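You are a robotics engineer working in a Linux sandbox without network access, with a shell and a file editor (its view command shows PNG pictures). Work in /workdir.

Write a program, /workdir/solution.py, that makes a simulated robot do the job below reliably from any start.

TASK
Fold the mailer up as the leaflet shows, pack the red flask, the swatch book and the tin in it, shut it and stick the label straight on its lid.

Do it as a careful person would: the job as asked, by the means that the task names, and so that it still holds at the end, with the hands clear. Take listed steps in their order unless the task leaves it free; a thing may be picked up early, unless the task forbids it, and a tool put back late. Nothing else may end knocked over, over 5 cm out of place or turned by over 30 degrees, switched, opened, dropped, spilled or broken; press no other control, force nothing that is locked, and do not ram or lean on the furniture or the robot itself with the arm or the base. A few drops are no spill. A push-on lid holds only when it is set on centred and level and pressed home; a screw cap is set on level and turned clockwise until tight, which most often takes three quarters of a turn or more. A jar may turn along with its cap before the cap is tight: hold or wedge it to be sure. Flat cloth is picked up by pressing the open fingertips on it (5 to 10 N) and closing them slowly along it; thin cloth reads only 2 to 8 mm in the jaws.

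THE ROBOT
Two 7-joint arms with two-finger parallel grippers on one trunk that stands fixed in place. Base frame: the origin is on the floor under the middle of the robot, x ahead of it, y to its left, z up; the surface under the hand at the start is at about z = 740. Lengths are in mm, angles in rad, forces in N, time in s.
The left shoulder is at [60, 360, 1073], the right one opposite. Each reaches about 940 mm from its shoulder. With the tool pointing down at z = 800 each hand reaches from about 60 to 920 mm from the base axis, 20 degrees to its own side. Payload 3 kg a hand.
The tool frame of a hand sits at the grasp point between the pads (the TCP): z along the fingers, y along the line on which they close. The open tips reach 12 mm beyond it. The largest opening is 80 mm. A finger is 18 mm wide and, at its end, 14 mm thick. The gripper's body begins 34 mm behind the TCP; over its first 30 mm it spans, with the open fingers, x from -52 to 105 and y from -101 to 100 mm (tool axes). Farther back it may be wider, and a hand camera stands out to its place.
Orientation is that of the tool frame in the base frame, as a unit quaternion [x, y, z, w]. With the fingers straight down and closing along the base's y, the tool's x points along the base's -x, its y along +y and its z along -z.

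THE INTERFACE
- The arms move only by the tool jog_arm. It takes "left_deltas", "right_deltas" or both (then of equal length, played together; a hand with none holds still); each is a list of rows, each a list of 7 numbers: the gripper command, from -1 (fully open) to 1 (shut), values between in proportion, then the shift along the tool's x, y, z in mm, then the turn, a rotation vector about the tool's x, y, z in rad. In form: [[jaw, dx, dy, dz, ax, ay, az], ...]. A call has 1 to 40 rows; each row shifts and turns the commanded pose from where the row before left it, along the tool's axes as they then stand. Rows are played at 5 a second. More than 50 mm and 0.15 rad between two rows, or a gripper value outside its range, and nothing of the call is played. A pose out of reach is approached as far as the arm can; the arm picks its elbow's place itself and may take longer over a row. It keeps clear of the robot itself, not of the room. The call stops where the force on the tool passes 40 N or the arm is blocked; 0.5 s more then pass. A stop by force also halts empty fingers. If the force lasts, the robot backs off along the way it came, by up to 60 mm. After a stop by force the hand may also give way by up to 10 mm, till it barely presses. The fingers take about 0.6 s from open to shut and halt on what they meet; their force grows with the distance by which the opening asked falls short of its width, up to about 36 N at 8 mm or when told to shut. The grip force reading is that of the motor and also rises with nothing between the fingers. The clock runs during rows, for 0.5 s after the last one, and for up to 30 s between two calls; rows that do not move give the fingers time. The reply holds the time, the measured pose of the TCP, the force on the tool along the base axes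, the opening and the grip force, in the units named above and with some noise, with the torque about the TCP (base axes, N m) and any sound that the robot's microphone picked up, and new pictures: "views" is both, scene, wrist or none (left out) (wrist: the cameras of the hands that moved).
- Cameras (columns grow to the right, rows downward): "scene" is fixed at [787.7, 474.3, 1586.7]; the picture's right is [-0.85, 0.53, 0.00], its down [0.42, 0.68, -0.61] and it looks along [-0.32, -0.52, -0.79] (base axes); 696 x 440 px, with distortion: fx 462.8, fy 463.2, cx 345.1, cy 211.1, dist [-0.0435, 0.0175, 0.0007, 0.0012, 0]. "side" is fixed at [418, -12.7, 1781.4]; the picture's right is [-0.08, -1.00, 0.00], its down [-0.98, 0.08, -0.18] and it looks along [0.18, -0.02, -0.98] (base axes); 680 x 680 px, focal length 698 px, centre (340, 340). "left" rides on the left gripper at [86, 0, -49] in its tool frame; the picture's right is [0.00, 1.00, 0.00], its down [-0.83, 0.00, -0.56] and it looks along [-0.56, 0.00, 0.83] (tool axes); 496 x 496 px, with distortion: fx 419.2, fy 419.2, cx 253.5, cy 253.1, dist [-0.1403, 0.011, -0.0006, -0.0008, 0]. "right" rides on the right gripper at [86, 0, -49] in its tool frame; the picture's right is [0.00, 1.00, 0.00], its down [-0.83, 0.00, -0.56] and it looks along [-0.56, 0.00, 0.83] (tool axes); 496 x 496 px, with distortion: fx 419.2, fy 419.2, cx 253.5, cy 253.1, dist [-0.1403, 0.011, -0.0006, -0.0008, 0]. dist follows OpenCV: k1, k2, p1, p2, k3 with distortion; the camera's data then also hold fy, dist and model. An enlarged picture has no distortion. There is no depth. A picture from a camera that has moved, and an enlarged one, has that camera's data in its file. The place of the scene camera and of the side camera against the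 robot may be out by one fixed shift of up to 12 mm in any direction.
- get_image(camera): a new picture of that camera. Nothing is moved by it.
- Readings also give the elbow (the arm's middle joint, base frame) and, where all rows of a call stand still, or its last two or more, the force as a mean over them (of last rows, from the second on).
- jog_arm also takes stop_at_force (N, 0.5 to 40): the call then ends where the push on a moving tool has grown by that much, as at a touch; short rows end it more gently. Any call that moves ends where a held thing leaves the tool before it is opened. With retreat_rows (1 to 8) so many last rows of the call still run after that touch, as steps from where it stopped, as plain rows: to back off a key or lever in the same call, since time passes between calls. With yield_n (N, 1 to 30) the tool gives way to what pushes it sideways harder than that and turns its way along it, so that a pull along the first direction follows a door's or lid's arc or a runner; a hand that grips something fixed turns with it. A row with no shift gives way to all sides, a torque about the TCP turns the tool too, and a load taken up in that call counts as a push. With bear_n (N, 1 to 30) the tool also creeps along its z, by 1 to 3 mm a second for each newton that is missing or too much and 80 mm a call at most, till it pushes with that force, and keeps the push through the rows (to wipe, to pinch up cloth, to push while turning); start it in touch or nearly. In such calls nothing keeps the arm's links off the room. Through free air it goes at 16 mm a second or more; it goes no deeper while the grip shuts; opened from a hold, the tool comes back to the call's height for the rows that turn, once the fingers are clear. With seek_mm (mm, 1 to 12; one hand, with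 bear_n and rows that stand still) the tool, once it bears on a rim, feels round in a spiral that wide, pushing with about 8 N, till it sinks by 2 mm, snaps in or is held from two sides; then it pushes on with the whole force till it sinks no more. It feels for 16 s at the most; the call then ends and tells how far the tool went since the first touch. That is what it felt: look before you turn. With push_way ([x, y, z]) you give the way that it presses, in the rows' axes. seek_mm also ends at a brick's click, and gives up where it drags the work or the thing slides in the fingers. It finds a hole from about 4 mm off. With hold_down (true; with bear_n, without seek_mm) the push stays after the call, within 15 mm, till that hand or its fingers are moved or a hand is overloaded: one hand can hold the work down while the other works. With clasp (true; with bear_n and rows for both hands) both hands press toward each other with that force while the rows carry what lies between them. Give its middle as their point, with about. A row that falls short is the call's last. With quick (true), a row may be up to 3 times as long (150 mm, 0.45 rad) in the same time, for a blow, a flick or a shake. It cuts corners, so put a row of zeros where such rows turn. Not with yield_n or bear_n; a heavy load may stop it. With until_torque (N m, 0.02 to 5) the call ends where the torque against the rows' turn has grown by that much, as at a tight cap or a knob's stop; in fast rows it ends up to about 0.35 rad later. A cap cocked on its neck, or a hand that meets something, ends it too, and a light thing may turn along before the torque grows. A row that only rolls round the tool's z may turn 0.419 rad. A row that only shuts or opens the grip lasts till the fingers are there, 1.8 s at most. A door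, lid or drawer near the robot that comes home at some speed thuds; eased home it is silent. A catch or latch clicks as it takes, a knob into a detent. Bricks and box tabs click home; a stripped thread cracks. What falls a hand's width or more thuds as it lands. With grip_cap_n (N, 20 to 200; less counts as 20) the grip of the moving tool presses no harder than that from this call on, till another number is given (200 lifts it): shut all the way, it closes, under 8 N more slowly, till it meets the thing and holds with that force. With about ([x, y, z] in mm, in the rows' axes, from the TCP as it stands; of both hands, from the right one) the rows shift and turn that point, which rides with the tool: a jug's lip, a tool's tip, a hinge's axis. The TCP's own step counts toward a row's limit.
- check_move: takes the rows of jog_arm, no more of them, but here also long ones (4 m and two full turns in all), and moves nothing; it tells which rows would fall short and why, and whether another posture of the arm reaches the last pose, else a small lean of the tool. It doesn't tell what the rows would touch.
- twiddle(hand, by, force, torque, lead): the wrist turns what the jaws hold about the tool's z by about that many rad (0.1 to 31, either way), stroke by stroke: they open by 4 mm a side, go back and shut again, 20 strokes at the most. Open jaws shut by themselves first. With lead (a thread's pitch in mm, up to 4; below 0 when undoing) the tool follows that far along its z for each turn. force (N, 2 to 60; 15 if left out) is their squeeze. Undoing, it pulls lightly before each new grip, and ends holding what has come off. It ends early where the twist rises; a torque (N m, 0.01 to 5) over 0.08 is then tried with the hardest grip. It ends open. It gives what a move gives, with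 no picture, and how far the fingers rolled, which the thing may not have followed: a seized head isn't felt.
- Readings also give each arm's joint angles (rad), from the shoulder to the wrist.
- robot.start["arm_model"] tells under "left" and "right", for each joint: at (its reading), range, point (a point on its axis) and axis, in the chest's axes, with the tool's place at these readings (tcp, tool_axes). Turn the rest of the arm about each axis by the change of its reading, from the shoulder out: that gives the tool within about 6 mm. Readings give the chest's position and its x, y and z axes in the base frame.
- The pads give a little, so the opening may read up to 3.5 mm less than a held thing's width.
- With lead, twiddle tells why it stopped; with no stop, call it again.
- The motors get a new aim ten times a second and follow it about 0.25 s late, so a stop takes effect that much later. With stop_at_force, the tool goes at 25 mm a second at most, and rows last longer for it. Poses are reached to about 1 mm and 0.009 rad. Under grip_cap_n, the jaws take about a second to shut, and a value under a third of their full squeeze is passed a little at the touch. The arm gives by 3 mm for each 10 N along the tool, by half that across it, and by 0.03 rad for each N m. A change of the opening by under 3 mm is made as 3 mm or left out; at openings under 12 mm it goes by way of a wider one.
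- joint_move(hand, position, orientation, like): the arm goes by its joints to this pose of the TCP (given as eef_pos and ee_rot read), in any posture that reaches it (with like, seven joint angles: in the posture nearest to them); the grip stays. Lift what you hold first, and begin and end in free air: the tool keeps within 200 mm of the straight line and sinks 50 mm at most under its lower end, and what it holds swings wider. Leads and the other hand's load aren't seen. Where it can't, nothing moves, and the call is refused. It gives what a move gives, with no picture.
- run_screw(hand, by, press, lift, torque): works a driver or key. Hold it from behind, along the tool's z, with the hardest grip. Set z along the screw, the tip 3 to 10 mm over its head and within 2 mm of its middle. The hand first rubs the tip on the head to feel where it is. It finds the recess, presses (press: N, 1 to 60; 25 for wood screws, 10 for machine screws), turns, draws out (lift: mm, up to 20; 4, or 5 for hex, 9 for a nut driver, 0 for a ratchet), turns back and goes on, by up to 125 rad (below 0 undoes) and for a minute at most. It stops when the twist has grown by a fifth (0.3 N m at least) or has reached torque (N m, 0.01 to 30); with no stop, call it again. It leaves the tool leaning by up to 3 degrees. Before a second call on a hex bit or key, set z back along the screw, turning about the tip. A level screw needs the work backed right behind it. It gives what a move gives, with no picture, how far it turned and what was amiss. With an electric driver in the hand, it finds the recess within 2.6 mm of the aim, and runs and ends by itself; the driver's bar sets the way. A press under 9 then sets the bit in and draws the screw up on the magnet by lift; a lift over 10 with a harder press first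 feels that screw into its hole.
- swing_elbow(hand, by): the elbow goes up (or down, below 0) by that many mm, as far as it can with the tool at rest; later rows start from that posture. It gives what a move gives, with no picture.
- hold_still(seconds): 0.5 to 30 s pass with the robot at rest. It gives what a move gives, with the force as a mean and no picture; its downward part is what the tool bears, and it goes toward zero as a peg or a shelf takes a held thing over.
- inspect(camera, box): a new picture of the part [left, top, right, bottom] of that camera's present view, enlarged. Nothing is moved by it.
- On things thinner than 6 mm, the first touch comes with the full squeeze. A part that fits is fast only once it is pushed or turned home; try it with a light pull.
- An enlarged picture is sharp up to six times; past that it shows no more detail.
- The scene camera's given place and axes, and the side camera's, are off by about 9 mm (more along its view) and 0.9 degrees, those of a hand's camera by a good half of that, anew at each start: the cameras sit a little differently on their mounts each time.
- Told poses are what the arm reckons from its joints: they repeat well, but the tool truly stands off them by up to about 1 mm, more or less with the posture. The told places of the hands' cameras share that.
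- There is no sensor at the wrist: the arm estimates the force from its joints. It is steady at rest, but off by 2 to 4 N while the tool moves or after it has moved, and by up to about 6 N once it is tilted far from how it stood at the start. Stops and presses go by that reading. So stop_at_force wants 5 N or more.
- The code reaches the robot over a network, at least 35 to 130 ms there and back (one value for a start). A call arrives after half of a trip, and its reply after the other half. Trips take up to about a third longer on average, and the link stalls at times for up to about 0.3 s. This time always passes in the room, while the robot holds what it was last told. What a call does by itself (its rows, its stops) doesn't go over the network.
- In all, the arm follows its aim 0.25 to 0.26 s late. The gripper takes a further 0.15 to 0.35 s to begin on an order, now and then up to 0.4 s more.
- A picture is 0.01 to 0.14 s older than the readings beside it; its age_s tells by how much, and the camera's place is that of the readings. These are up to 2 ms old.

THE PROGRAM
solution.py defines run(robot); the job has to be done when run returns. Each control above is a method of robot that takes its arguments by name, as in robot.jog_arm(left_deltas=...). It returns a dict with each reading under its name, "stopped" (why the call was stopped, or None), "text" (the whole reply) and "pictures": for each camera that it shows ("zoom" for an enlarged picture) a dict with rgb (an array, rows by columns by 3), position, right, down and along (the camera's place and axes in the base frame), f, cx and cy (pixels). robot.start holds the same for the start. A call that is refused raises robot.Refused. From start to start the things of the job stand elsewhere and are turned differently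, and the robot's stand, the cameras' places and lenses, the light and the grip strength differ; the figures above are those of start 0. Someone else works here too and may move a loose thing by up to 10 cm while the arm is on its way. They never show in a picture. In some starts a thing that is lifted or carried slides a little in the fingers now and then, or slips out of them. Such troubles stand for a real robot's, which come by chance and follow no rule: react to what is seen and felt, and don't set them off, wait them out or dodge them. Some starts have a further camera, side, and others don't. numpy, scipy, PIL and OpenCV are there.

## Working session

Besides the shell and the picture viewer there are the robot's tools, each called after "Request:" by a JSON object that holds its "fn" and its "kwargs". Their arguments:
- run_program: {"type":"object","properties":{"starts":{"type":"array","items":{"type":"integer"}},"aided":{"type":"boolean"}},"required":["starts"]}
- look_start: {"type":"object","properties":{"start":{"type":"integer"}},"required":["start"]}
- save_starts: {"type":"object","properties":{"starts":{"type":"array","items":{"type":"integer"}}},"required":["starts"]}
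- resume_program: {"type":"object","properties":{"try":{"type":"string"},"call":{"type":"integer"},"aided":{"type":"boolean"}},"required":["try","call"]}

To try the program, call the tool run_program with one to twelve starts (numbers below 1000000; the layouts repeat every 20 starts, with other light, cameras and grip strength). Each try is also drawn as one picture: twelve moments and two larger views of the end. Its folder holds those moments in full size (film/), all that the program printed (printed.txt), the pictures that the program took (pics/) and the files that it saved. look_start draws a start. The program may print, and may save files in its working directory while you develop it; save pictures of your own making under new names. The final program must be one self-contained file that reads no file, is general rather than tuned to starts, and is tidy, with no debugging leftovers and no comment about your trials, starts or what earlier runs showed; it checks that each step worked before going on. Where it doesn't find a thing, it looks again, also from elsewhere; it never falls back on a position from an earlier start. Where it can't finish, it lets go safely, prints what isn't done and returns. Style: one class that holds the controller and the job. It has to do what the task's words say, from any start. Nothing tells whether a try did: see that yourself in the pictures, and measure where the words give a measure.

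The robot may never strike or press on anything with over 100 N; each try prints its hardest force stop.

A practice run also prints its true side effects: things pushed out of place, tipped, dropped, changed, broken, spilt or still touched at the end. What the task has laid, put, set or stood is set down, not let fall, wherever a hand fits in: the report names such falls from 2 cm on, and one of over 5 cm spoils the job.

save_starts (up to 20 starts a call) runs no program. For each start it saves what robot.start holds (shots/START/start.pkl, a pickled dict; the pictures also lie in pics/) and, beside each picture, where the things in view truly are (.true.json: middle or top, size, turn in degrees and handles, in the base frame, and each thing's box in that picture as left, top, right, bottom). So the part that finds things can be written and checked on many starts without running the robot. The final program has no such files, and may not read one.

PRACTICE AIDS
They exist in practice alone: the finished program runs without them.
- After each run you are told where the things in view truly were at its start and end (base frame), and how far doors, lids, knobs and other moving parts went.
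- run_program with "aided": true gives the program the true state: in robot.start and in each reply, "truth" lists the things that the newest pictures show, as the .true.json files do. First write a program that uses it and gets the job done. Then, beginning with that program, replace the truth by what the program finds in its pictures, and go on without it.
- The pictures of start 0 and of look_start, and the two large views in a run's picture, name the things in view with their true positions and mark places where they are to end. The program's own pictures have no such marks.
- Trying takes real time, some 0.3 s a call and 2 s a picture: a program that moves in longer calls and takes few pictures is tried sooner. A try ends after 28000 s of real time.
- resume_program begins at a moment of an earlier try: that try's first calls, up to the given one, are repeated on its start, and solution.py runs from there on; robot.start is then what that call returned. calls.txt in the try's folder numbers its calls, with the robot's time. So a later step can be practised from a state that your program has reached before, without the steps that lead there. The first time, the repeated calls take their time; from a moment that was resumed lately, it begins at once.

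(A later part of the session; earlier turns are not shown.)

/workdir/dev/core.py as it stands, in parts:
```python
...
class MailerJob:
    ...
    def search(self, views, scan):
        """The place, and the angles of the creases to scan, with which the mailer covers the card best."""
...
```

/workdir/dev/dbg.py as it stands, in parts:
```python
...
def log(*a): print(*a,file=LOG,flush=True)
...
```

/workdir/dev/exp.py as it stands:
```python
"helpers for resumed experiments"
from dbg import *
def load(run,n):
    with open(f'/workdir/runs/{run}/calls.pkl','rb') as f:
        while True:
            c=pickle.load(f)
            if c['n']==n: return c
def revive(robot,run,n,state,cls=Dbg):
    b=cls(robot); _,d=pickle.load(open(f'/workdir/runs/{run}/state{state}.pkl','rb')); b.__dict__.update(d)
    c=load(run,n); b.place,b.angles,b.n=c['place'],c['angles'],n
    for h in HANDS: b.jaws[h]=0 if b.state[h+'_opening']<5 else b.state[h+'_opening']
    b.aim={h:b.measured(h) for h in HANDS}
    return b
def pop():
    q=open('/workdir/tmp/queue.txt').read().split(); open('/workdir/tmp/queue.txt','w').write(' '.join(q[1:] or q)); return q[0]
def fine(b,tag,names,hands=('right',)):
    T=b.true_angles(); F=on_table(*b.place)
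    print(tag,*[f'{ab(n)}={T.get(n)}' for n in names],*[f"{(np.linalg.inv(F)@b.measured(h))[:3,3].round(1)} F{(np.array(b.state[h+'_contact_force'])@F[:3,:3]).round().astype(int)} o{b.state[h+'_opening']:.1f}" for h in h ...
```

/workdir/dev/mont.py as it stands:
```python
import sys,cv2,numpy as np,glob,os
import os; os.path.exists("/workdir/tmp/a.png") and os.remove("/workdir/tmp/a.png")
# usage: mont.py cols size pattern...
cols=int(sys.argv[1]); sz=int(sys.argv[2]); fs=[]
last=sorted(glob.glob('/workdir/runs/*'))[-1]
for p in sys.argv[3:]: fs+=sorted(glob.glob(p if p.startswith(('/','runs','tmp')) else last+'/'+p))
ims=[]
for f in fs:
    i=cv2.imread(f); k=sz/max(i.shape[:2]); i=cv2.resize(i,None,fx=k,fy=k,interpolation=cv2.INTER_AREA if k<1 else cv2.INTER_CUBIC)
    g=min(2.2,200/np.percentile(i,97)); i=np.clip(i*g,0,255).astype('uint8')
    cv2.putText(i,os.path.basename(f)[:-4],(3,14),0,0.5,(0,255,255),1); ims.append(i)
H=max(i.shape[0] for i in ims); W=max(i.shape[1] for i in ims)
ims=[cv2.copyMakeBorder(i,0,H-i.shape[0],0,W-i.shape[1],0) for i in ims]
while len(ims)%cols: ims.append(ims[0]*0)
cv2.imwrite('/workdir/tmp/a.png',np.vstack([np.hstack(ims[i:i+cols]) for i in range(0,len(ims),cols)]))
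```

View /workdir/tmp/a.png

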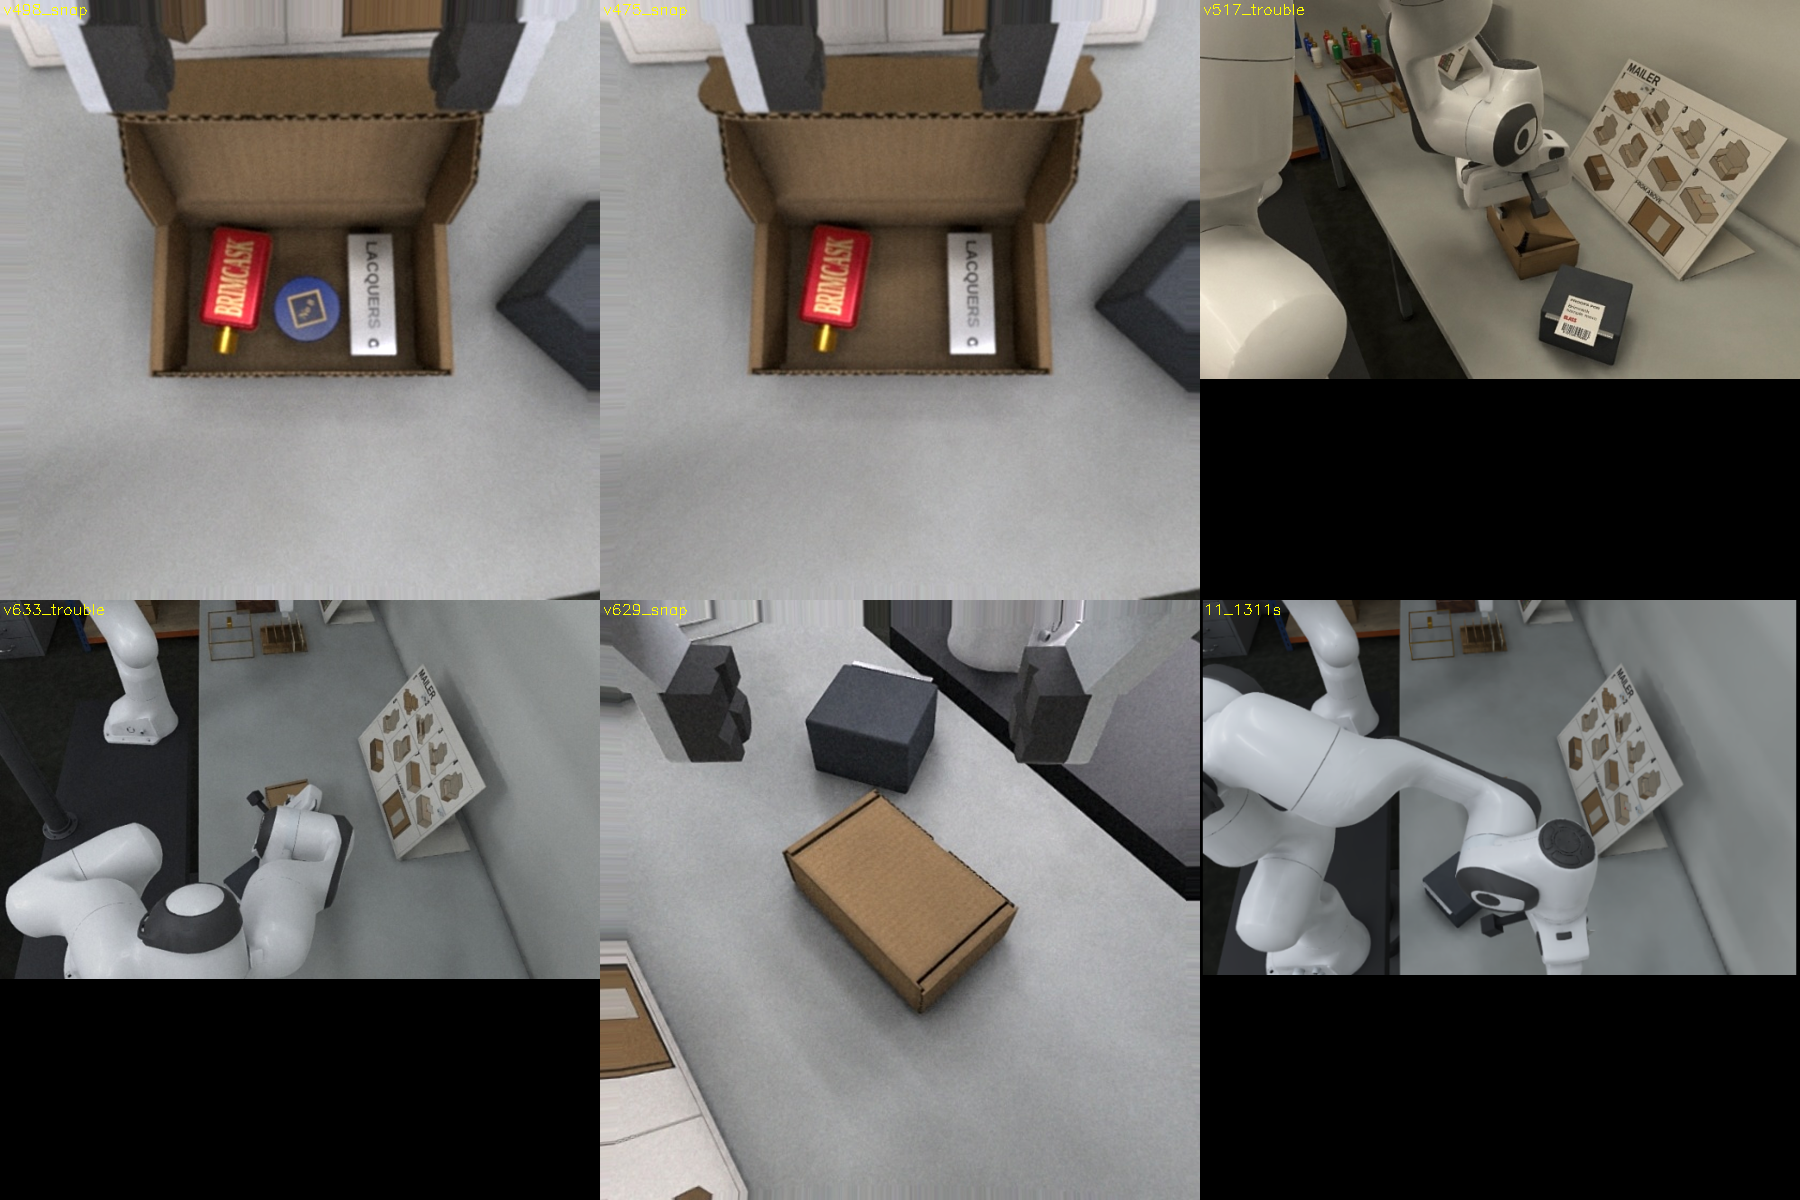

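```bash
cd /workdir; for r in 101_start12 101_start18 091_start0 091_start2 091_start7; do echo $r; grep -E "shut:" runs/$r/trace.txt | tail -9 | head -6 | sed -E 's/.* r:(\[[^]]*\]) F(\[[^]]*\]).*\|(.*) err (\[[^]]*\]).*/\1 \2 \3 \4/' | sed -E 's/ (ll|lt|rl|rt|lfe|rfe|lbe|rbe|lwa|rwa|rwi|lwi)=[0-9]+//g' | tr -s ' ' | tr '\n' ';' ; echo; done; echo 4; grep -E "spot|aside|TROUBLE|~|!!" runs/101_start4/log.txt | cut -c1-170 | head -14; echo 6;  sed -n '/== 11/,$p' runs/101_start6/log.txt | cut -c1-150 | head -14; sed -n '/== 10/,/== 12/p' runs/101_start18/log.txt | cut -c1-130 | grep -vE "look" | head -20
```

```text
101_start12
[ 0 -41 133] [-2 1 0] fr=90 tu=69 li=46 ba=91 [ 2. -1. 0.1];[ 0 -25 108] [-2 -2 4] fr=90 tu=90 li=53 ba=91 [2.1 0. 0.1];[ 0 -20 100] [-2 -2 4] fr=90 tu=102 li=57 ba=91 [2.1 0. 0.1];[ 0 -20 97] [-1 -4 6] fr=90 tu=105 li=59 ba=91 [2.1 0. 0.1];[ 0 -23 90] [ 0 -4 6] fr=90 tu=102 li=67 ba=91 [2.1 0. 0.1];[ 0 -34 70] [-1 1 3] fr=89 tu=91 li=88 ba=91 [ 2. -1. 0.1];
101_start18
[ 1 -41 134] [1 0 1] tu=70 li=45 ba=90 fr=90 [-0.5 -1.5 0.3];[ 0 -26 108] [ 1 -4 6] tu=91 li=53 ba=90 fr=90 [-0.5 -1.5 0.3];[ 0 -21 100] [ 1 -6 6] tu=102 li=57 ba=90 fr=90 [-0.5 -1.5 0.3];[ 0 -20 97] [ 3 -5 7] tu=105 li=59 ba=90 fr=90 [-0.5 -1.5 0.3];[ -1 -23 90] [ 1 -5 8] tu=102 li=68 ba=90 fr=90 [-0.5 -1.5 0.3];[ 1 -33 70] [ 2 -1 4] tu=91 li=88 ba=90 fr=89 [-0.5 -1.5 0.3];
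091_start0
[ 0 -41 133] [0 0 1] ba=90 li=46 fr=90 tu=70 [-0.1 -0.1 -0.3];[ 0 -26 108] [ 1 -4 4] ba=90 li=53 fr=90 tu=90 [-0.1 -0.1 -0.3];[ 0 -21 100] [ 0 -4 5] ba=90 li=58 fr=90 tu=102 [-0.1 -0.1 -0.3];[ 0 -19 97] [ 0 -5 7] ba=90 li=59 fr=90 tu=106 [-0.1 -0.1 -0.3];[ 0 -22 90] [ 1 -5 8] ba=90 li=68 fr=90 tu=103 [-0.1 -0.1 -0.3];[ 0 -33 69] [ 0 -1 4] ba=90 li=90 fr=89 tu=90 [-0.1 -0.1 -0.3];
091_start2
[ 1 -41 133] [0 1 0] li=46 ba=91 tu=70 fr=90 [ 0.2 -1. -0.1];[ 0 -25 108] [-1 -1 3] li=54 ba=91 tu=90 fr=90 [ 0.2 0. -0.1];[ 0 -20 100] [-1 -4 7] li=58 ba=91 tu=102 fr=90 [ 0.2 0. -0.1];[ 0 -19 97] [ 1 -4 9] li=61 ba=91 tu=104 fr=90 [ 0.2 0. -0.1];[ 0 -22 90] [ 2 -4 8] li=69 ba=91 tu=101 fr=90 [ 0.2 0. -0.1];[ 1 -33 70] [2 2 4] li=89 ba=91 tu=90 fr=89 [ 0.2 0. -0.1];
091_start7
[ 0 -41 134] [ 0 -3 2] fr=90 ba=90 li=45 tu=70 [-0.6 -1. -0.5];[ 0 -26 108] [-1 -3 5] fr=90 ba=90 li=53 tu=91 [-0.6 -1. -0.5];[ -1 -20 99] [-1 -5 6] fr=90 ba=90 li=58 tu=102 [-0.6 -1. -0.5];[ -1 -20 96] [-1 -5 8] fr=90 ba=90 li=60 tu=106 [-0.6 -1. -0.5];[ -1 -23 90] [ 0 -6 8] fr=90 ba=90 li=68 tu=103 [-0.6 -1. -0.5];[ 0 -34 70] [ 0 -2 6] fr=89 ba=90 li=88 tu=91 [-0.6 -1. -0.5];
4
  spot[68] swatch book 0.81 [514.5  75.  155.5] [1.5 0. ]
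  aside swatch book [513.5  75.5 155.5] [537. 270.  90.]
  spot[145] tin 0.82 [394. 127.   0.] [ 0. -1.]
[148] t=294 TROUBLE the tin isn't in the fingers l:[-159  133   19] F[0 1 0] o0 | rbe=-11 lbe=-11 ba=84 fr=71 li=-14 tu=3 err [-0.8 -0.3  0.3]
  spot[155] tin 0.06 [419.5  92.    0. ] [-41.5  37. ]
  spot[165] tin 0.0 [426.5  21.5   0. ] [-34.5 -33.5]
  spot[170] tin 0.49 [460.   59.5   0. ] [-1.   4.5]
  spot[174] tin 0.46 [461.5  60.    0. ] [0.5 5. ]
  spot[178] tin 0.49 [460.5  60.    0. ] [-0.5  5. ]
[178] t=337 TROUBLE not found: tin | rbe=-7 lbe=-7 ba=75 fr=71 li=-16 tu=2 err [  14.1 -100.8    4.3]
[181] t=342 TROUBLE not found: tin | rbe=-7 lbe=-7 ba=75 fr=71 li=-16 tu=2 err [  14.1 -100.8    4.3]
[196] t=359 TROUBLE the mailer isn't seen as expected | rbe=-7 lbe=-7 ba=75 fr=71 li=-16 tu=2 err [  14.1 -100.8    4.3]
6
== 11 packing the tin (call 432, t=907, 23:15)
[436] t=912 look q=1.00  | rbe=90 rwi=95 ba=90 rwa=90 li=-12 rt=79 rl=100 tu=70 rfe=90 lwi=97 lbe=90 lwa=90 lt=81 fr=90 lfe=90 ll=98 err [-0.7  0.1 -0
  spot[441] tin 0.85 [427.5 347.5   0. ] [-2.5  0.5]
[444] t=926 TROUBLE the tin isn't in the fingers l:[-402  -70   19] F[1 0 2] o0 | rbe=90 rwi=95 ba=90 rwa=90 li=-12 rt=79 rl=100 tu=70 rfe=90 lwi=97 l
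== 11 packing the tin (call 448, t=932, 23:15)
[452] t=937 look q=0.99  | rbe=90 rwi=95 ba=90 rwa=90 li=-12 rt=79 rl=100 tu=70 rfe=90 lwi=97 lbe=90 lwa=90 lt=81 fr=90 lfe=90 ll=98 err [-0.6  0.4  0
  spot[457] tin 0.09 [392.5 376.5   0. ] [  0.5 -28.5]
  spot[467] tin 0.82 [391.5 404.5   0. ] [-0.5 -0.5]
  !![472] stopped in row 21 (left hand): the held thing left the tool; the commanded pose is now the measured one
[472] t=972 TROUBLE stopped in row 21 (left hand): the held thing left the tool; the commanded pose  l:[-343  -66   45] F[0 1 0] o36 | rbe=90 rwi=95 b
[477] t=980 END | rbe=90 rwi=95 ba=90 rwa=90 li=-12 rt=79 rl=100 tu=70 rfe=90 lwi=97 lbe=90 lwa=90 lt=81 fr=90 lfe=90 ll=98 err [-0.6  0.4  0.3]
{'red flask': ([486.0, -5.0, 752.0], 78.0, 0), 'swatch book': ([477.0, -107.0, 751.0], 88.0, 0), 'tin': ([433.0, 346.0, 749.0], 32.0, 0), 'label': ([3
== 10 packing the swatch book (call 521, t=1083, 23:19)
  spot[530] swatch book 0.77 [601. 374.  90.] [ 1. -1.]
  !![534] stopped in row 5 (left hand): the held thing left the tool; the commanded pose is now the measured one
[534] t=1105 TROUBLE stopped in row 5 (left hand): the held thing left the tool; the commanded pose i l:[-339   -8   43] F[ 0  0 -
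== 10 packing the swatch book (call 538, t=1110, 23:19)
  spot[547] swatch book 0.77 [598.5 372.   91. ] [ 1.5 -1. ]
  spot[566] swatch book 0.69 [581.2 -14.8  88. ] [ 0.2 -1.8]
  spot[566] swatch book 0.62 [581.2 -12.8  88. ] [0.2 0.2]
== 11 packing the tin (call 566, t=1158, 23:20)
  spot[575] tin 0.81 [416. 384.   0.] [ 1. -1.]
  !![580] stopped in row 5 (left hand): the held thing left the tool; the commanded pose is now the measured one
[580] t=1181 TROUBLE stopped in row 5 (left hand): the held thing left the tool; the commanded pose i l:[-341 -180   45] F[ 0 -2 -
== 11 packing the tin (call 585, t=1189, 23:20)
  spot[592] tin 0.0 [503.5 -44.7   0. ] [  88.5 -428.7]
  spot[592] tin 0.0 [503.5 -44.7   0. ] [  88.5 -428.7]
  spot[595] tin 0.0 [503.5 -44.7   0. ] [  88.5 -428.7]
  spot[595] tin 0.0 [503.5 -44.7   0. ] [  88.5 -428.7]
  spot[605] tin 0.82 [416.5 382.5   0. ] [ 1.5 -1.5]
  spot[619] tin 0.86 [571.5  31.3   0. ] [ 0.5 -1.7]
  spot[619] tin 0.8 [569.5  31.8   0. ] [-1.5 -1.2]
```

```bash
cd /workdir; dev/T 101 4 143 166 ba,li,err | cut -c1-120; ls runs/101_start4/*.jpg runs/101_start4/film | tr '\n' ' '; python dev/mont.py 3 600 runs/101_start4/v148_trouble.jpg runs/101_start4/v178_trouble.jpg runs/101_start4/film/$(ls runs/101_start4/film | tail -1) $(ls runs/101_start4/pics/*left.png | sed -n '14,22p')
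```

```text
[143] pick_up:1259 ba=84 li=-14 err [-0.8 -0.3 0.3] joi gap 381
[144] pick_up:1259 l:[-160 134 104] F[1 0 -1] o62 ba=84 li=-14 err [-0.8 -0.3 0.3] g 429
travel left strain 5 off 0.9 0.005 [-0.3 0.1 0.9 2.7 -0.3 0.4 0.3]
[145] pick_up:1260 l:[-160 134 104] F[1 0 -1] o62 ba=84 li=-14 err [-0.8 -0.3 0.3] get gap 429
[146] pick_up:1271 l:[-159 133 47] F[1 1 2] o62 ba=84 li=-14 err [-0.8 -0.3 0.3] g 467
[147] pick_up:1272 l:[-159 133 19] F[0 1 0] o62 ba=84 li=-14 err [-0.8 -0.3 0.3] g 484
[148] pick_up:1273 l:[-159 133 19] F[0 1 0] o0 ba=84 li=-14 err [-0.8 -0.3 0.3] g 484
[149] make_room:1221 l:[-159 133 19] F[0 1 0] o0 ba=84 li=-14 err [-0.8 -0.3 0.3] get gap 484
[150] withdraw:861 l:[-159 133 49] F[2 0 -1] o0 ba=84 li=-14 err [-0.8 -0.3 0.3] g 466
[151] park:846 ba=84 li=-14 err [-0.8 -0.3 0.3] g 382
[152] park:846 ba=84 li=-14 err [-0.8 -0.3 0.3] joi gap 517
travel left strain 2 off 1.3 0.002 [-0.4 -0.3 0.1 2.5 0. 0.9 -0.3]
[153] pick_up:1259 ba=84 li=-14 err [-0.8 -0.3 0.3] joi gap 326
[154] pick_up:1259 l:[-159 133 104] F[1 1 0] o62 ba=84 li=-14 err [-0.8 -0.3 0.3] g 273
travel left strain 9 off 0.4 0.001 [-0.8 -0.9 1.8 2.7 1.6 0.7 -1. ]
[155] pick_up:1260 l:[-159 133 104] F[1 1 0] o62 ba=84 li=-14 err [-0.8 -0.3 0.3] get gap 273
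[156] overview:1114 ba=84 li=-14 err [-0.8 -0.3 0.3] g 328
[157] overview:1114 ba=84 li=-14 err [-0.8 -0.3 0.3] joi gap 503
travel left strain 4 off 0.5 0.005 [0.2 -0.4 0. 2. 0.1 1.9 0.2]
[158] overview:1114 ba=84 li=-14 err [-0.8 -0.3 0.3] joi gap 310
travel right strain 2 off 0.9 0.004 [0.2 -0.4 0. 2. 0.1 1.9 0.2]
[159] overview:1115 ba=84 li=-14 err [-0.8 -0.3 0.3] get gap 310
[160] overview:1115 ba=84 li=-14 err [-0.8 -0.3 0.3] get gap 310
[161] park:846 ba=84 li=-14 err [-0.8 -0.3 0.3] joi gap 491
travel right strain 2 off 0.2 0.005 [-0.4 -0.3 0. 2.5 0. 0.9 -0.3]
[162] park:846 ba=84 li=-14 err [-0.8 -0.3 0.3] joi gap 506
travel left strain 2 off 0.4 0.003 [-0.4 -0.3 0. 2.5 0. 0.9 -0.3]
[163] pick_up:1259 ba=84 li=-14 err [-0.8 -0.3 0.3] joi gap 357
[164] pick_up:1259 l:[-63 118 105] F[2 0 1] o62 ba=75 li=-18 err [15.4 -117.3 4.3] g 376
travel left strain 4 off 0.7 0.002 [0.4 0.3 0.2 2.4 0.4 0.5 1.3]
[165] pick_up:1260 l:[-63 118 105] F[2 0 1] o62 ba=75 li=-18 err [15. -115.2 4.3] get gap 376
[166] overview:1114 ba=75 li=-16 err [14.1 -100.8 4.3] g 357
runs/101_start4/v019_look.jpg runs/101_start4/v063_look.jpg runs/101_start4/v094_look.jpg runs/101_start4/v140_look.jpg runs/101_start4/v148_trouble.jpg runs/101_start4/v178_trouble.jpg runs/101_start4/v181_trouble.jpg runs/101_start4/v196_look.jpg runs/101_start4/v196_trouble.jpg  runs/101_start4/film: 00_0s.png 01_19s.png 02_51s.png 03_69s.png 04_96s.png 05_120s.png 06_149s.png 07_182s.png 08_235s.png 09_291s.png 10_337s.png 11_366s.png 
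```

View /workdir/tmp/a.png

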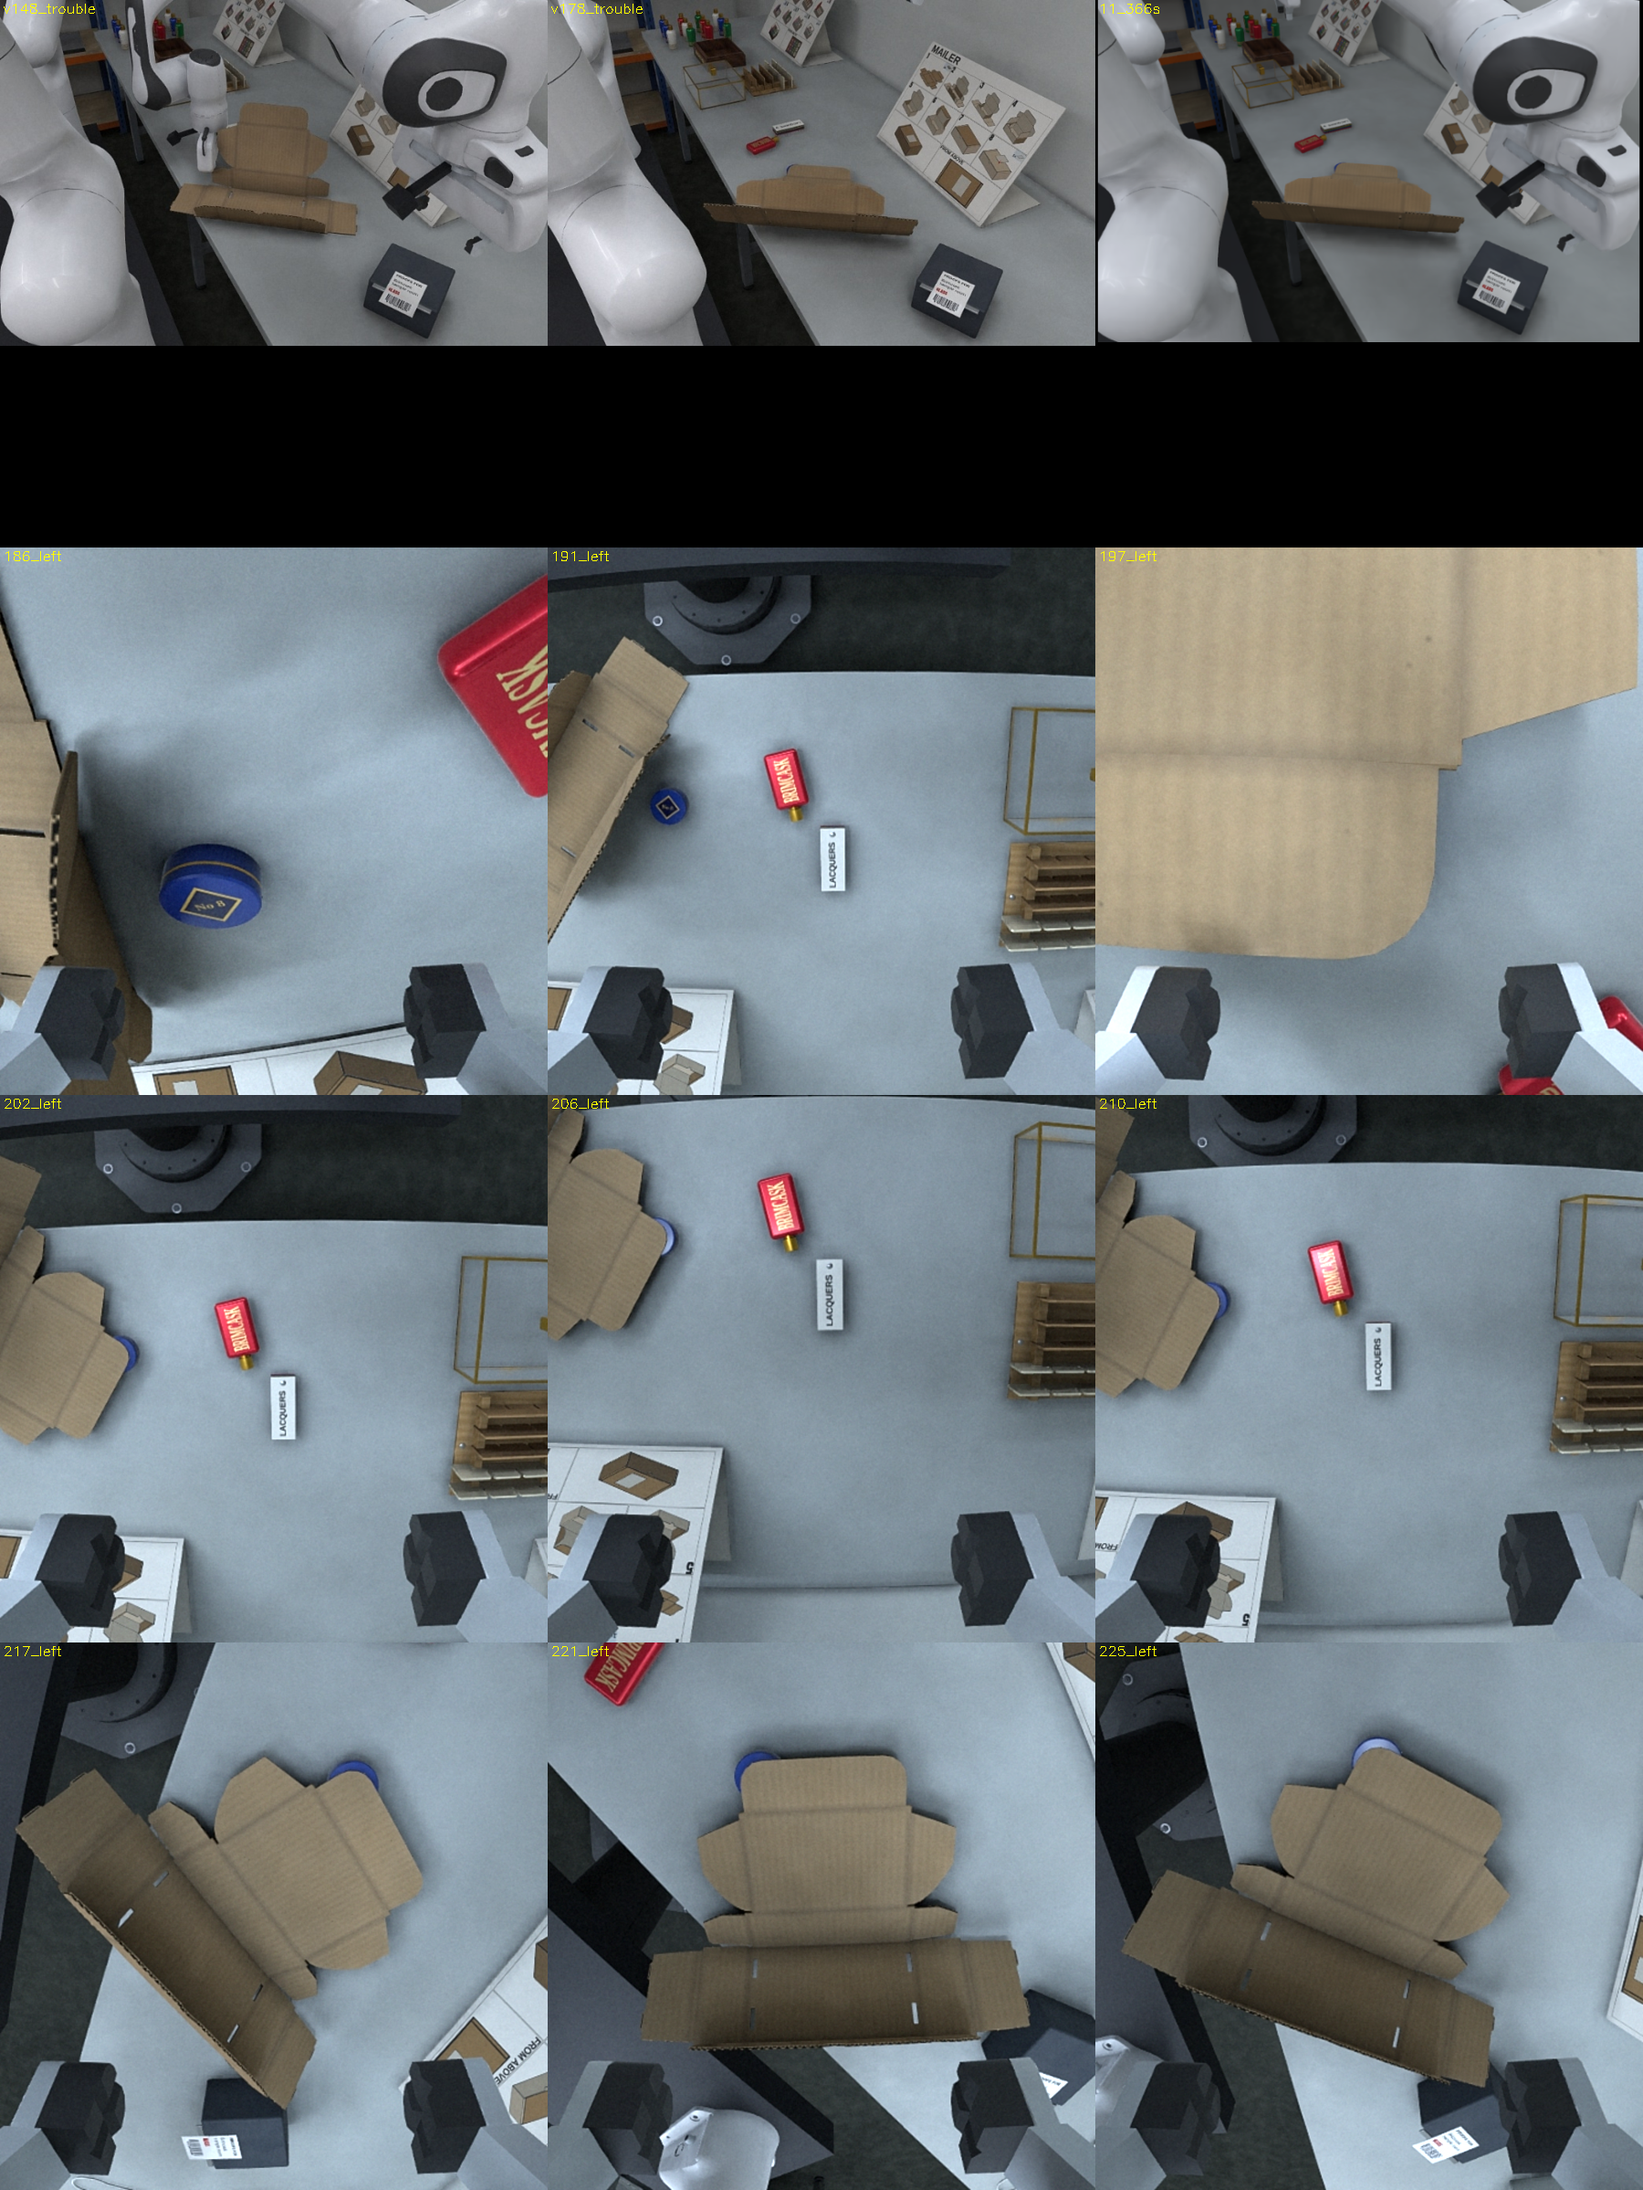

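```bash
cd /workdir; grep -E "~|!!" runs/101_start8/log.txt | cut -c1-260 | head -4; grep -E "~|!!" runs/101_start3/log.txt | cut -c1-260 | head -2; python - <<'E'
import sys; sys.path.insert(0,'/workdir/dev')
from exp import *
import re
for run in ('101_start8','101_start3','101_start9'):
    n=int(re.search(r'~\[(\d+)\][^\n]*out of reach',open(f'runs/{run}/log.txt').read())[1])
    for k in range(n-2,n+3):
        c=load(run,k); h=[h for h in HANDS if h+'_deltas' in c['args'] or c['args'].get('hand')==h]
        h=h[0] if h else 'left'
        print(run,k,c['fn'],h,c['place'].round(),c['joints'][h].round(2).tolist(),c['tools'][h][:3,3].round(),c['tools'][h][:3,2].round(2).tolist())
m=pickle.load(open('shots/0/start.pkl','rb'))['arm_model']
print(m['left']['range'],m['right']['range'])
E
python dev/mont.py 3 600 $(ls runs/101_start8/*trouble* | head -1) runs/101_start3/v094_trouble.jpg runs/101_start9/v095_trouble.jpg
```

```text
  ~[136] right hand out of reach, approached as far as the arm can: row 1 (row 1: the arm would meet the robot's body; short by 15.0 mm and 0.0 rad)
  ~[137] right hand out of reach, approached as far as the arm can: row 1 (row 1: the arm would meet the robot's body; short by 26.0 mm and 0.0 rad)
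  ~[138] right hand out of reach, approached as far as the arm can: row 1 (row 1: the arm would meet the robot's body; short by 26.0 mm and 0.0 rad)
  ~[139] right hand out of reach, approached as far as the arm can: row 1 (row 1: the arm would meet the robot's body; short by 26.0 mm and 0.0 rad)
  ~[94] left hand out of reach, approached as far as the arm can: row 4 (row 4: joint 5, 6 at its end (1 is at the shoulder); short by 29.0 mm and 0.0 rad)
  ~[96] left hand out of reach, approached as far as the arm can: row 1 (row 1: joint 5, 6 at its end (1 is at the shoulder); short by 28.0 mm and 0.0 rad)
101_start8 134 fold_back right [393. -98. -15.] [2.12, -1.09, -2.12, 2.6, -1.97, 0.48, 0.37] [ 384. -133.  770.] [0.11, 0.39, -0.91]
101_start8 135 fold_back right [393. -98. -15.] [1.82, -0.9, -1.79, 2.79, -1.56, 0.46, 0.1] [ 378. -155.  860.] [0.11, 0.39, -0.91]
101_start8 136 park right [393. -98. -15.] [1.74, -0.9, -1.68, 2.82, -1.45, 0.48, 0.04] [ 377. -156.  881.] [0.11, 0.39, -0.91]
101_start8 137 park right [393. -98. -15.] [1.74, -0.9, -1.68, 2.82, -1.45, 0.48, 0.04] [ 377. -156.  881.] [0.11, 0.39, -0.91]
101_start8 138 park right [393. -98. -15.] [1.74, -0.9, -1.68, 2.82, -1.45, 0.48, 0.04] [ 377. -156.  881.] [0.11, 0.39, -0.91]
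101_start3 92 let_go left [416.  -4. -59.] [1.12, 0.46, -0.04, 2.34, 2.2, -0.05, -2.15] [338.  14. 776.] [0.19, -0.25, -0.95]
101_start3 93 let_go left [416.  -4. -59.] [0.6, 0.37, 0.51, 2.38, 2.02, -0.25, -2.07] [338.  13. 826.] [0.19, -0.25, -0.95]
101_start3 94 outlooks left [416.  -4. -59.] [-0.0, 0.16, 1.0, 2.17, 2.85, -0.58, -3.0] [337.  14. 976.] [0.2, -0.24, -0.95]
101_start3 95  left [416.  -4. -59.] [-0.0, 0.16, 1.0, 2.17, 2.85, -0.58, -3.0] [337.  14. 976.] [0.2, -0.24, -0.95]
101_start3 96 park left [416.  -4. -59.] [-0.01, 0.15, 1.0, 2.18, 2.85, -0.57, -3.0] [337.  14. 976.] [0.2, -0.25, -0.95]
101_start9 93 let_go left [476.  68. -48.] [0.91, 0.47, -0.02, 2.31, 2.28, -0.07, -2.24] [396.  70. 776.] [0.24, -0.2, -0.95]
101_start9 94 let_go left [476.  68. -48.] [0.5, 0.37, 0.4, 2.34, 2.18, -0.24, -2.21] [396.  70. 826.] [0.24, -0.2, -0.95]
101_start9 95 outlooks left [476.  68. -48.] [-0.14, 0.16, 0.96, 2.17, 2.84, -0.57, -2.97] [396.  70. 974.] [0.24, -0.2, -0.95]
101_start9 96  left [476.  68. -48.] [-0.14, 0.16, 0.96, 2.17, 2.84, -0.57, -2.97] [396.  70. 974.] [0.24, -0.2, -0.95]
101_start9 97 park left [476.  68. -48.] [-0.15, 0.16, 0.96, 2.17, 2.85, -0.58, -2.98] [396.  70. 975.] [0.24, -0.2, -0.95]
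[[-2.86234, 2.86234], [-1.72788, 1.72788], [-2.86234, 2.86234], [0.10472, 3.03687], [-2.86234, 2.86234], [-0.57596, 3.12414], [-3.64774, 2.07694]] [[-2.86234, 2.86234], [-1.72788, 1.72788], [-2.86234, 2.86234], [0.10472, 3.03687], [-2.86234, 2.86234], [-0.57596, 3.12414], [-3.64774, 2.07694]]
```

View /workdir/tmp/a.png

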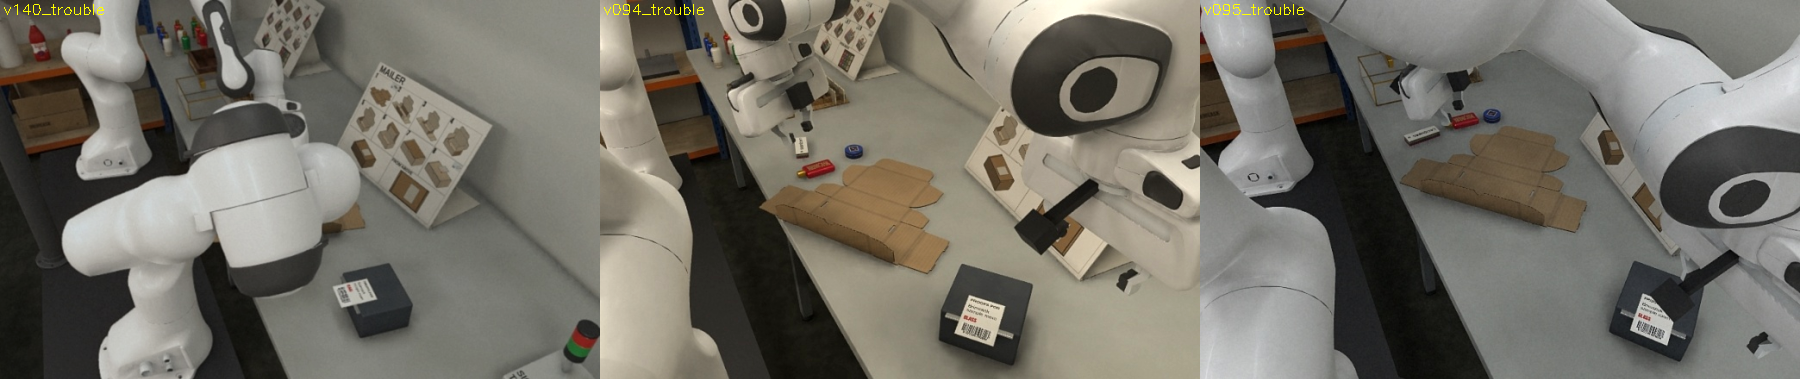

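```bash
cd /workdir; sed -n '/== 9/,/== 12/p' runs/101_start12/log.txt | grep -E "spot|==" | cut -c1-110; grep -E "pack:" runs/101_start12/trace.txt | cut -c1-75 | tail -9; tail -3 runs/101_start18/log.txt | cut -c1-200; python dev/mont.py 3 500 runs/101_start12/v533_snap.jpg runs/101_start12/v570_snap.jpg runs/101_start12/v595_snap.jpg
```

```text
== 9 packing the red flask (call 482, t=1022, 23:18)
  spot[491] red flask 0.83 [390.5 492.5 263. ] [1.5 2.5]
  spot[505] red flask 0.83 [441.1 -31.9 277.5] [0.1 1.1]
  spot[505] red flask 0.8 [438.6 -33.4 277.5] [-2.4 -0.4]
== 10 packing the swatch book (call 505, t=1059, 23:19)
  spot[514] swatch book 0.81 [642.5 346.5  88.5] [-0.5  1.5]
  spot[533] swatch book 0.76 [ 453.4 -112.3   97.5] [0.4 0.7]
  spot[533] swatch book 0.67 [ 452.9 -109.8   97.5] [-0.1  3.2]
== 11 packing the tin (call 533, t=1111, 23:19)
  spot[542] tin 0.84 [328.5 328.5   0. ] [-0.5  1.5]
  spot[556] tin 0.81 [434.5 421.    0. ] [-0.5  2. ]
  spot[570] tin 0.88 [436.3 -67.1   0. ] [0.3 0.9]
  spot[570] tin 0.82 [434.3 -67.1   0. ] [-1.7  0.9]
== 12 shutting the lid (call 570, t=1179, 23:20)
[522] t=1093 pack:1370 l:[ 38 -13  26] F[-1 -1  1] o38 | rwi=96 rbe=90 fr=9
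[528] t=1105 pack:1373 l:[ 3 -9 49] F[-1  0 -2] o32 | rwi=96 rbe=90 fr=90 t
[529] t=1106 pack:1374 l:[ 37 -50 109] F[-1  0  1] o32 | rwi=96 rbe=90 fr=9
[561] t=1163 pack:1367 l:[-230  -50   45] F[-2 -1  0] o47 | rwi=96 rbe=90 f
[562] t=1167 pack:1368 l:[  3 -12  82] F[-1 -1 -1] o47 | rwi=96 rbe=90 fr=9
[563] t=1169 pack:1369 l:[  4 -11  43] F[-2  0  1] o47 | rwi=96 rbe=90 fr=9
[564] t=1171 pack:1370 l:[  4 -11  43] F[-2  0  1] o54 | rwi=96 rbe=90 fr=9
[565] t=1172 pack:1373 l:[  4 -11  67] F[-1 -1 -1] o54 | rwi=96 rbe=90 fr=9
[566] t=1173 pack:1374 l:[  4 -50 110] F[0 0 1] o54 | rwi=96 rbe=90 fr=90 t
[664] t=1332 look q=0.99  | tu=91 li=88 lwi=96 rwi=95 ba=91 lfe=90 lbe=90 rbe=90 lwa=90 lt=83 fr=89 rwa=90 rt=78 rfe=90 rl=101 ll=97 err [-0.9 -1.2  0.3]
  strain[668] right 146 lay_label
== 15 pressing the label (call 680, t=1371, 23:40)
```

View /workdir/tmp/a.png

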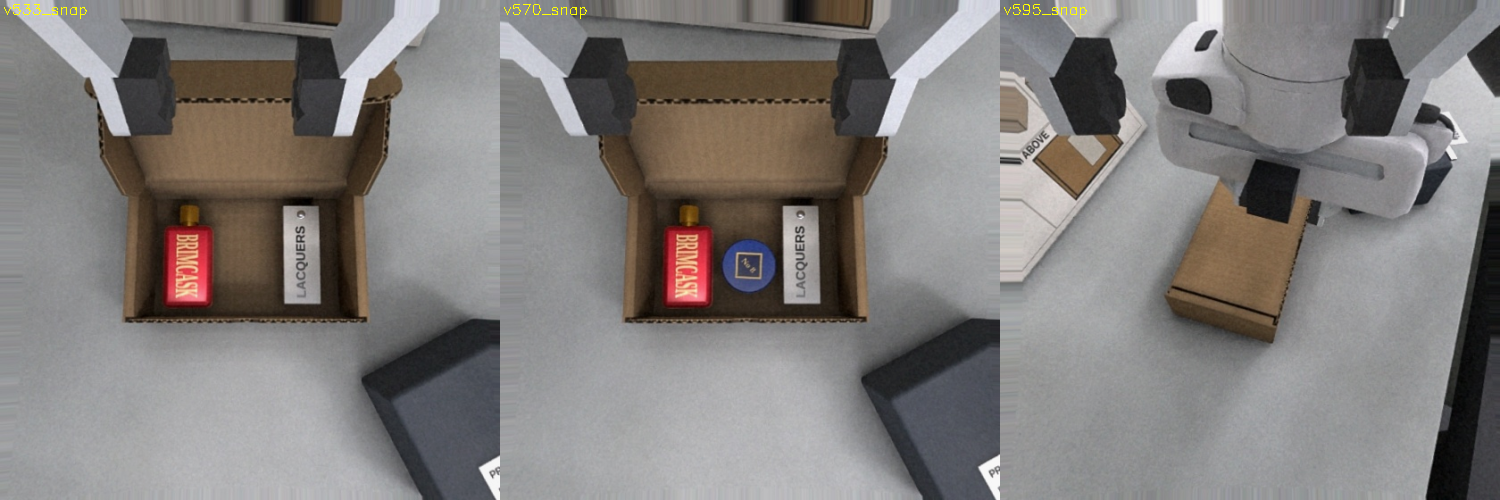

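```bash
cd /workdir; grep -E "^== 1[1-5]" runs/101_start18/log.txt; tail -22 runs/101_start18/trace.txt | cut -c1-110; ls -la --time-style=full-iso runs/101_start18/ | tail -30 | awk '{print $7,$9}' | cut -c1-8,19- | tail -12; grep -E "^== 1[2-5]|END" runs/091_start{0,2,7}/log.txt | cut -c1-90; cat runs/101_start18/printed.txt | tail
```

```text
== 11 packing the tin (call 566, t=1158, 23:20)
== 11 packing the tin (call 585, t=1189, 23:20)
== 12 shutting the lid (call 619, t=1240, 23:21)
== 13 taking the label (call 647, t=1296, 23:22)
== 14 laying the label (call 660, t=1326, 23:22)
== 15 pressing the label (call 680, t=1371, 23:40)
[672] t=1352 lay_label:1801 l:[-86  14 144] F[3 0 0] o0 r:[ 22 -30  79] F[ 1 -2  2] o0 | tu=89 li=91 lwi=96 rw
   travel left strain 16 off 0.7 0.007 [0.2 0.5 0.  2.1 1.4 1.1 0.7]
[673] t=1354 lay_label:1802 l:[ 7 15 78] F[-2  1  4] o0 r:[ 22 -30  79] F[ 2 -2  2] o0 | tu=88 li=91 lwi=96 rw
[674] t=1356 lay_label:1803 l:[ 7 15 75] F[ 0 -1 16] o0 r:[ 22 -30  79] F[ 3 -1  2] o0 | tu=88 li=91 lwi=96 rw
[675] t=1358 lay_label:1805 l:[ 7 15 75] F[ 0 -1 16] o0 r:[ 22 -23  83] F[ 1 -2  1] o16 | tu=88 li=92 lwi=96 r
[676] t=1362 lay_label:1806 l:[ 7 15 75] F[ 0  0 16] o0 r:[ 21 -48  80] F[ 1 -1  2] o16 | tu=88 li=92 lwi=96 r
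[677] t=1365 lay_label:1807 l:[ 7 15 75] F[ 0  0 16] o0 r:[  21 -118  183] F[ 2 -3  0] o16 | tu=88 li=92 lwi=9
[678] t=1366 park:846 l:[ 8 15 75] F[ 0 -1 16] o0 | tu=88 li=92 lwi=96 rwi=95 ba=91 lfe=90 lbe=90 rbe=90 lwa=9
[679] t=1370 park:846 l:[ 8 15 75] F[ 0 -1 16] o0 | tu=88 li=92 lwi=96 rwi=95 ba=91 lfe=90 lbe=90 rbe=90 lwa=9
   travel right strain 6 off 1.3 0.002 [-0.4 -0.3  0.1  2.5  0.   0.9 -0.3]
[680] t=1371 lay_label:1809 l:[ 9 13 82] F[ 1  2 -2] o0 | tu=88 li=92 lwi=96 rwi=95 ba=91 lfe=90 lbe=90 rbe=90
[681] t=1373 press_label:1818 l:[ 17 -22  80] F[ 1  1 -1] o0 | tu=88 li=92 lwi=96 rwi=95 ba=91 lfe=90 lbe=90 r
[682] t=1376 press_label:1819 l:[ 17 -22  74] F[ 2 -1 15] o0 | tu=88 li=92 lwi=96 rwi=95 ba=91 lfe=90 lbe=90 r
[683] t=1378 press_label:1820 l:[ 17 -22  82] F[ 1  2 -2] o0 | tu=88 li=92 lwi=96 rwi=95 ba=91 lfe=90 lbe=90 r
[684] t=1379 press_label:1818 l:[16 -1 79] F[2 0 0] o0 | tu=88 li=92 lwi=96 rwi=95 ba=91 lfe=90 lbe=90 rbe=90 
[685] t=1382 press_label:1819 l:[17  0 75] F[ 3 -1 16] o0 | tu=88 li=92 lwi=96 rwi=95 ba=91 lfe=90 lbe=90 rbe=
[686] t=1383 press_label:1820 l:[16 -1 82] F[ 2  1 -1] o0 | tu=88 li=92 lwi=96 rwi=95 ba=91 lfe=90 lbe=90 rbe=
[687] t=1384 press_label:1818 l:[17 23 79] F[ 2 -1  2] o0 | tu=88 li=92 lwi=96 rwi=95 ba=91 lfe=90 lbe=90 rbe=
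[688] t=1387 press_label:1819 l:[17 24 75] F[ 1 -5 19] o0 | tu=88 li=92 lwi=96 rwi=95 ba=91 lfe=90 lbe=90 rbe=
[689] t=1389 press_label:1820 l:[17 24 81] F[ 1  1 -1] o0 | tu=88 li=92 lwi=96 rwi=95 ba=91 lfe=90 lbe=90 rbe=
[690] t=1390 press_label:1821 l:[16 24 94] F[ 1  1 -2] o0 | tu=88 li=92 lwi=96 rwi=95 ba=91 lfe=90 lbe=90 rbe=
[691] t=1392 outlooks:1023 | tu=88 li=92 lwi=96 rwi=95 ba=91 lfe=90 lbe=90 rbe=90 lwa=90 lt=83 fr=89 rwa=90 rt
23:21:02 v595_snap.jpg
23:21:29 v619_snap.jpg
23:21:34 v623_look.jpg
23:22:22 v644_snap.jpg
23:22:25 v647_look.jpg
23:22:24 v647_snap.jpg
23:22:28 v650_snap.jpg
23:22:32 v653_snap.jpg
23:22:54 v660_snap.jpg
23:23:00 v662_snap.jpg
23:23:04 v664_look.jpg
23:23:04 v664_snap.jpg
runs/091_start0/log.txt:== 12 shutting the lid (call 424, t=898, 21:18)
runs/091_start0/log.txt:== 13 the label (call 452, t=952, 21:19)
runs/091_start0/log.txt:[488] t=1039 END | rbe=90 rt=78 rl=101 rwa=90 rwi=95 lfe=90 rfe=90
runs/091_start2/log.txt:== 12 shutting the lid (call 484, t=1012, 21:21)
runs/091_start2/log.txt:== 13 the label (call 512, t=1063, 21:22)
runs/091_start2/log.txt:[548] t=1148 END | rwi=95 rbe=90 li=92 ba=91 rwa=90 rt=78 rl=101 t
runs/091_start7/log.txt:== 12 shutting the lid (call 534, t=1172, 21:23)
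runs/091_start7/log.txt:== 13 the label (call 562, t=1227, 21:25)
runs/091_start7/log.txt:[598] t=1316 END | ll=98 lt=82 rfe=90 lwa=90 fr=89 lbe=90 lfe=90 l
```

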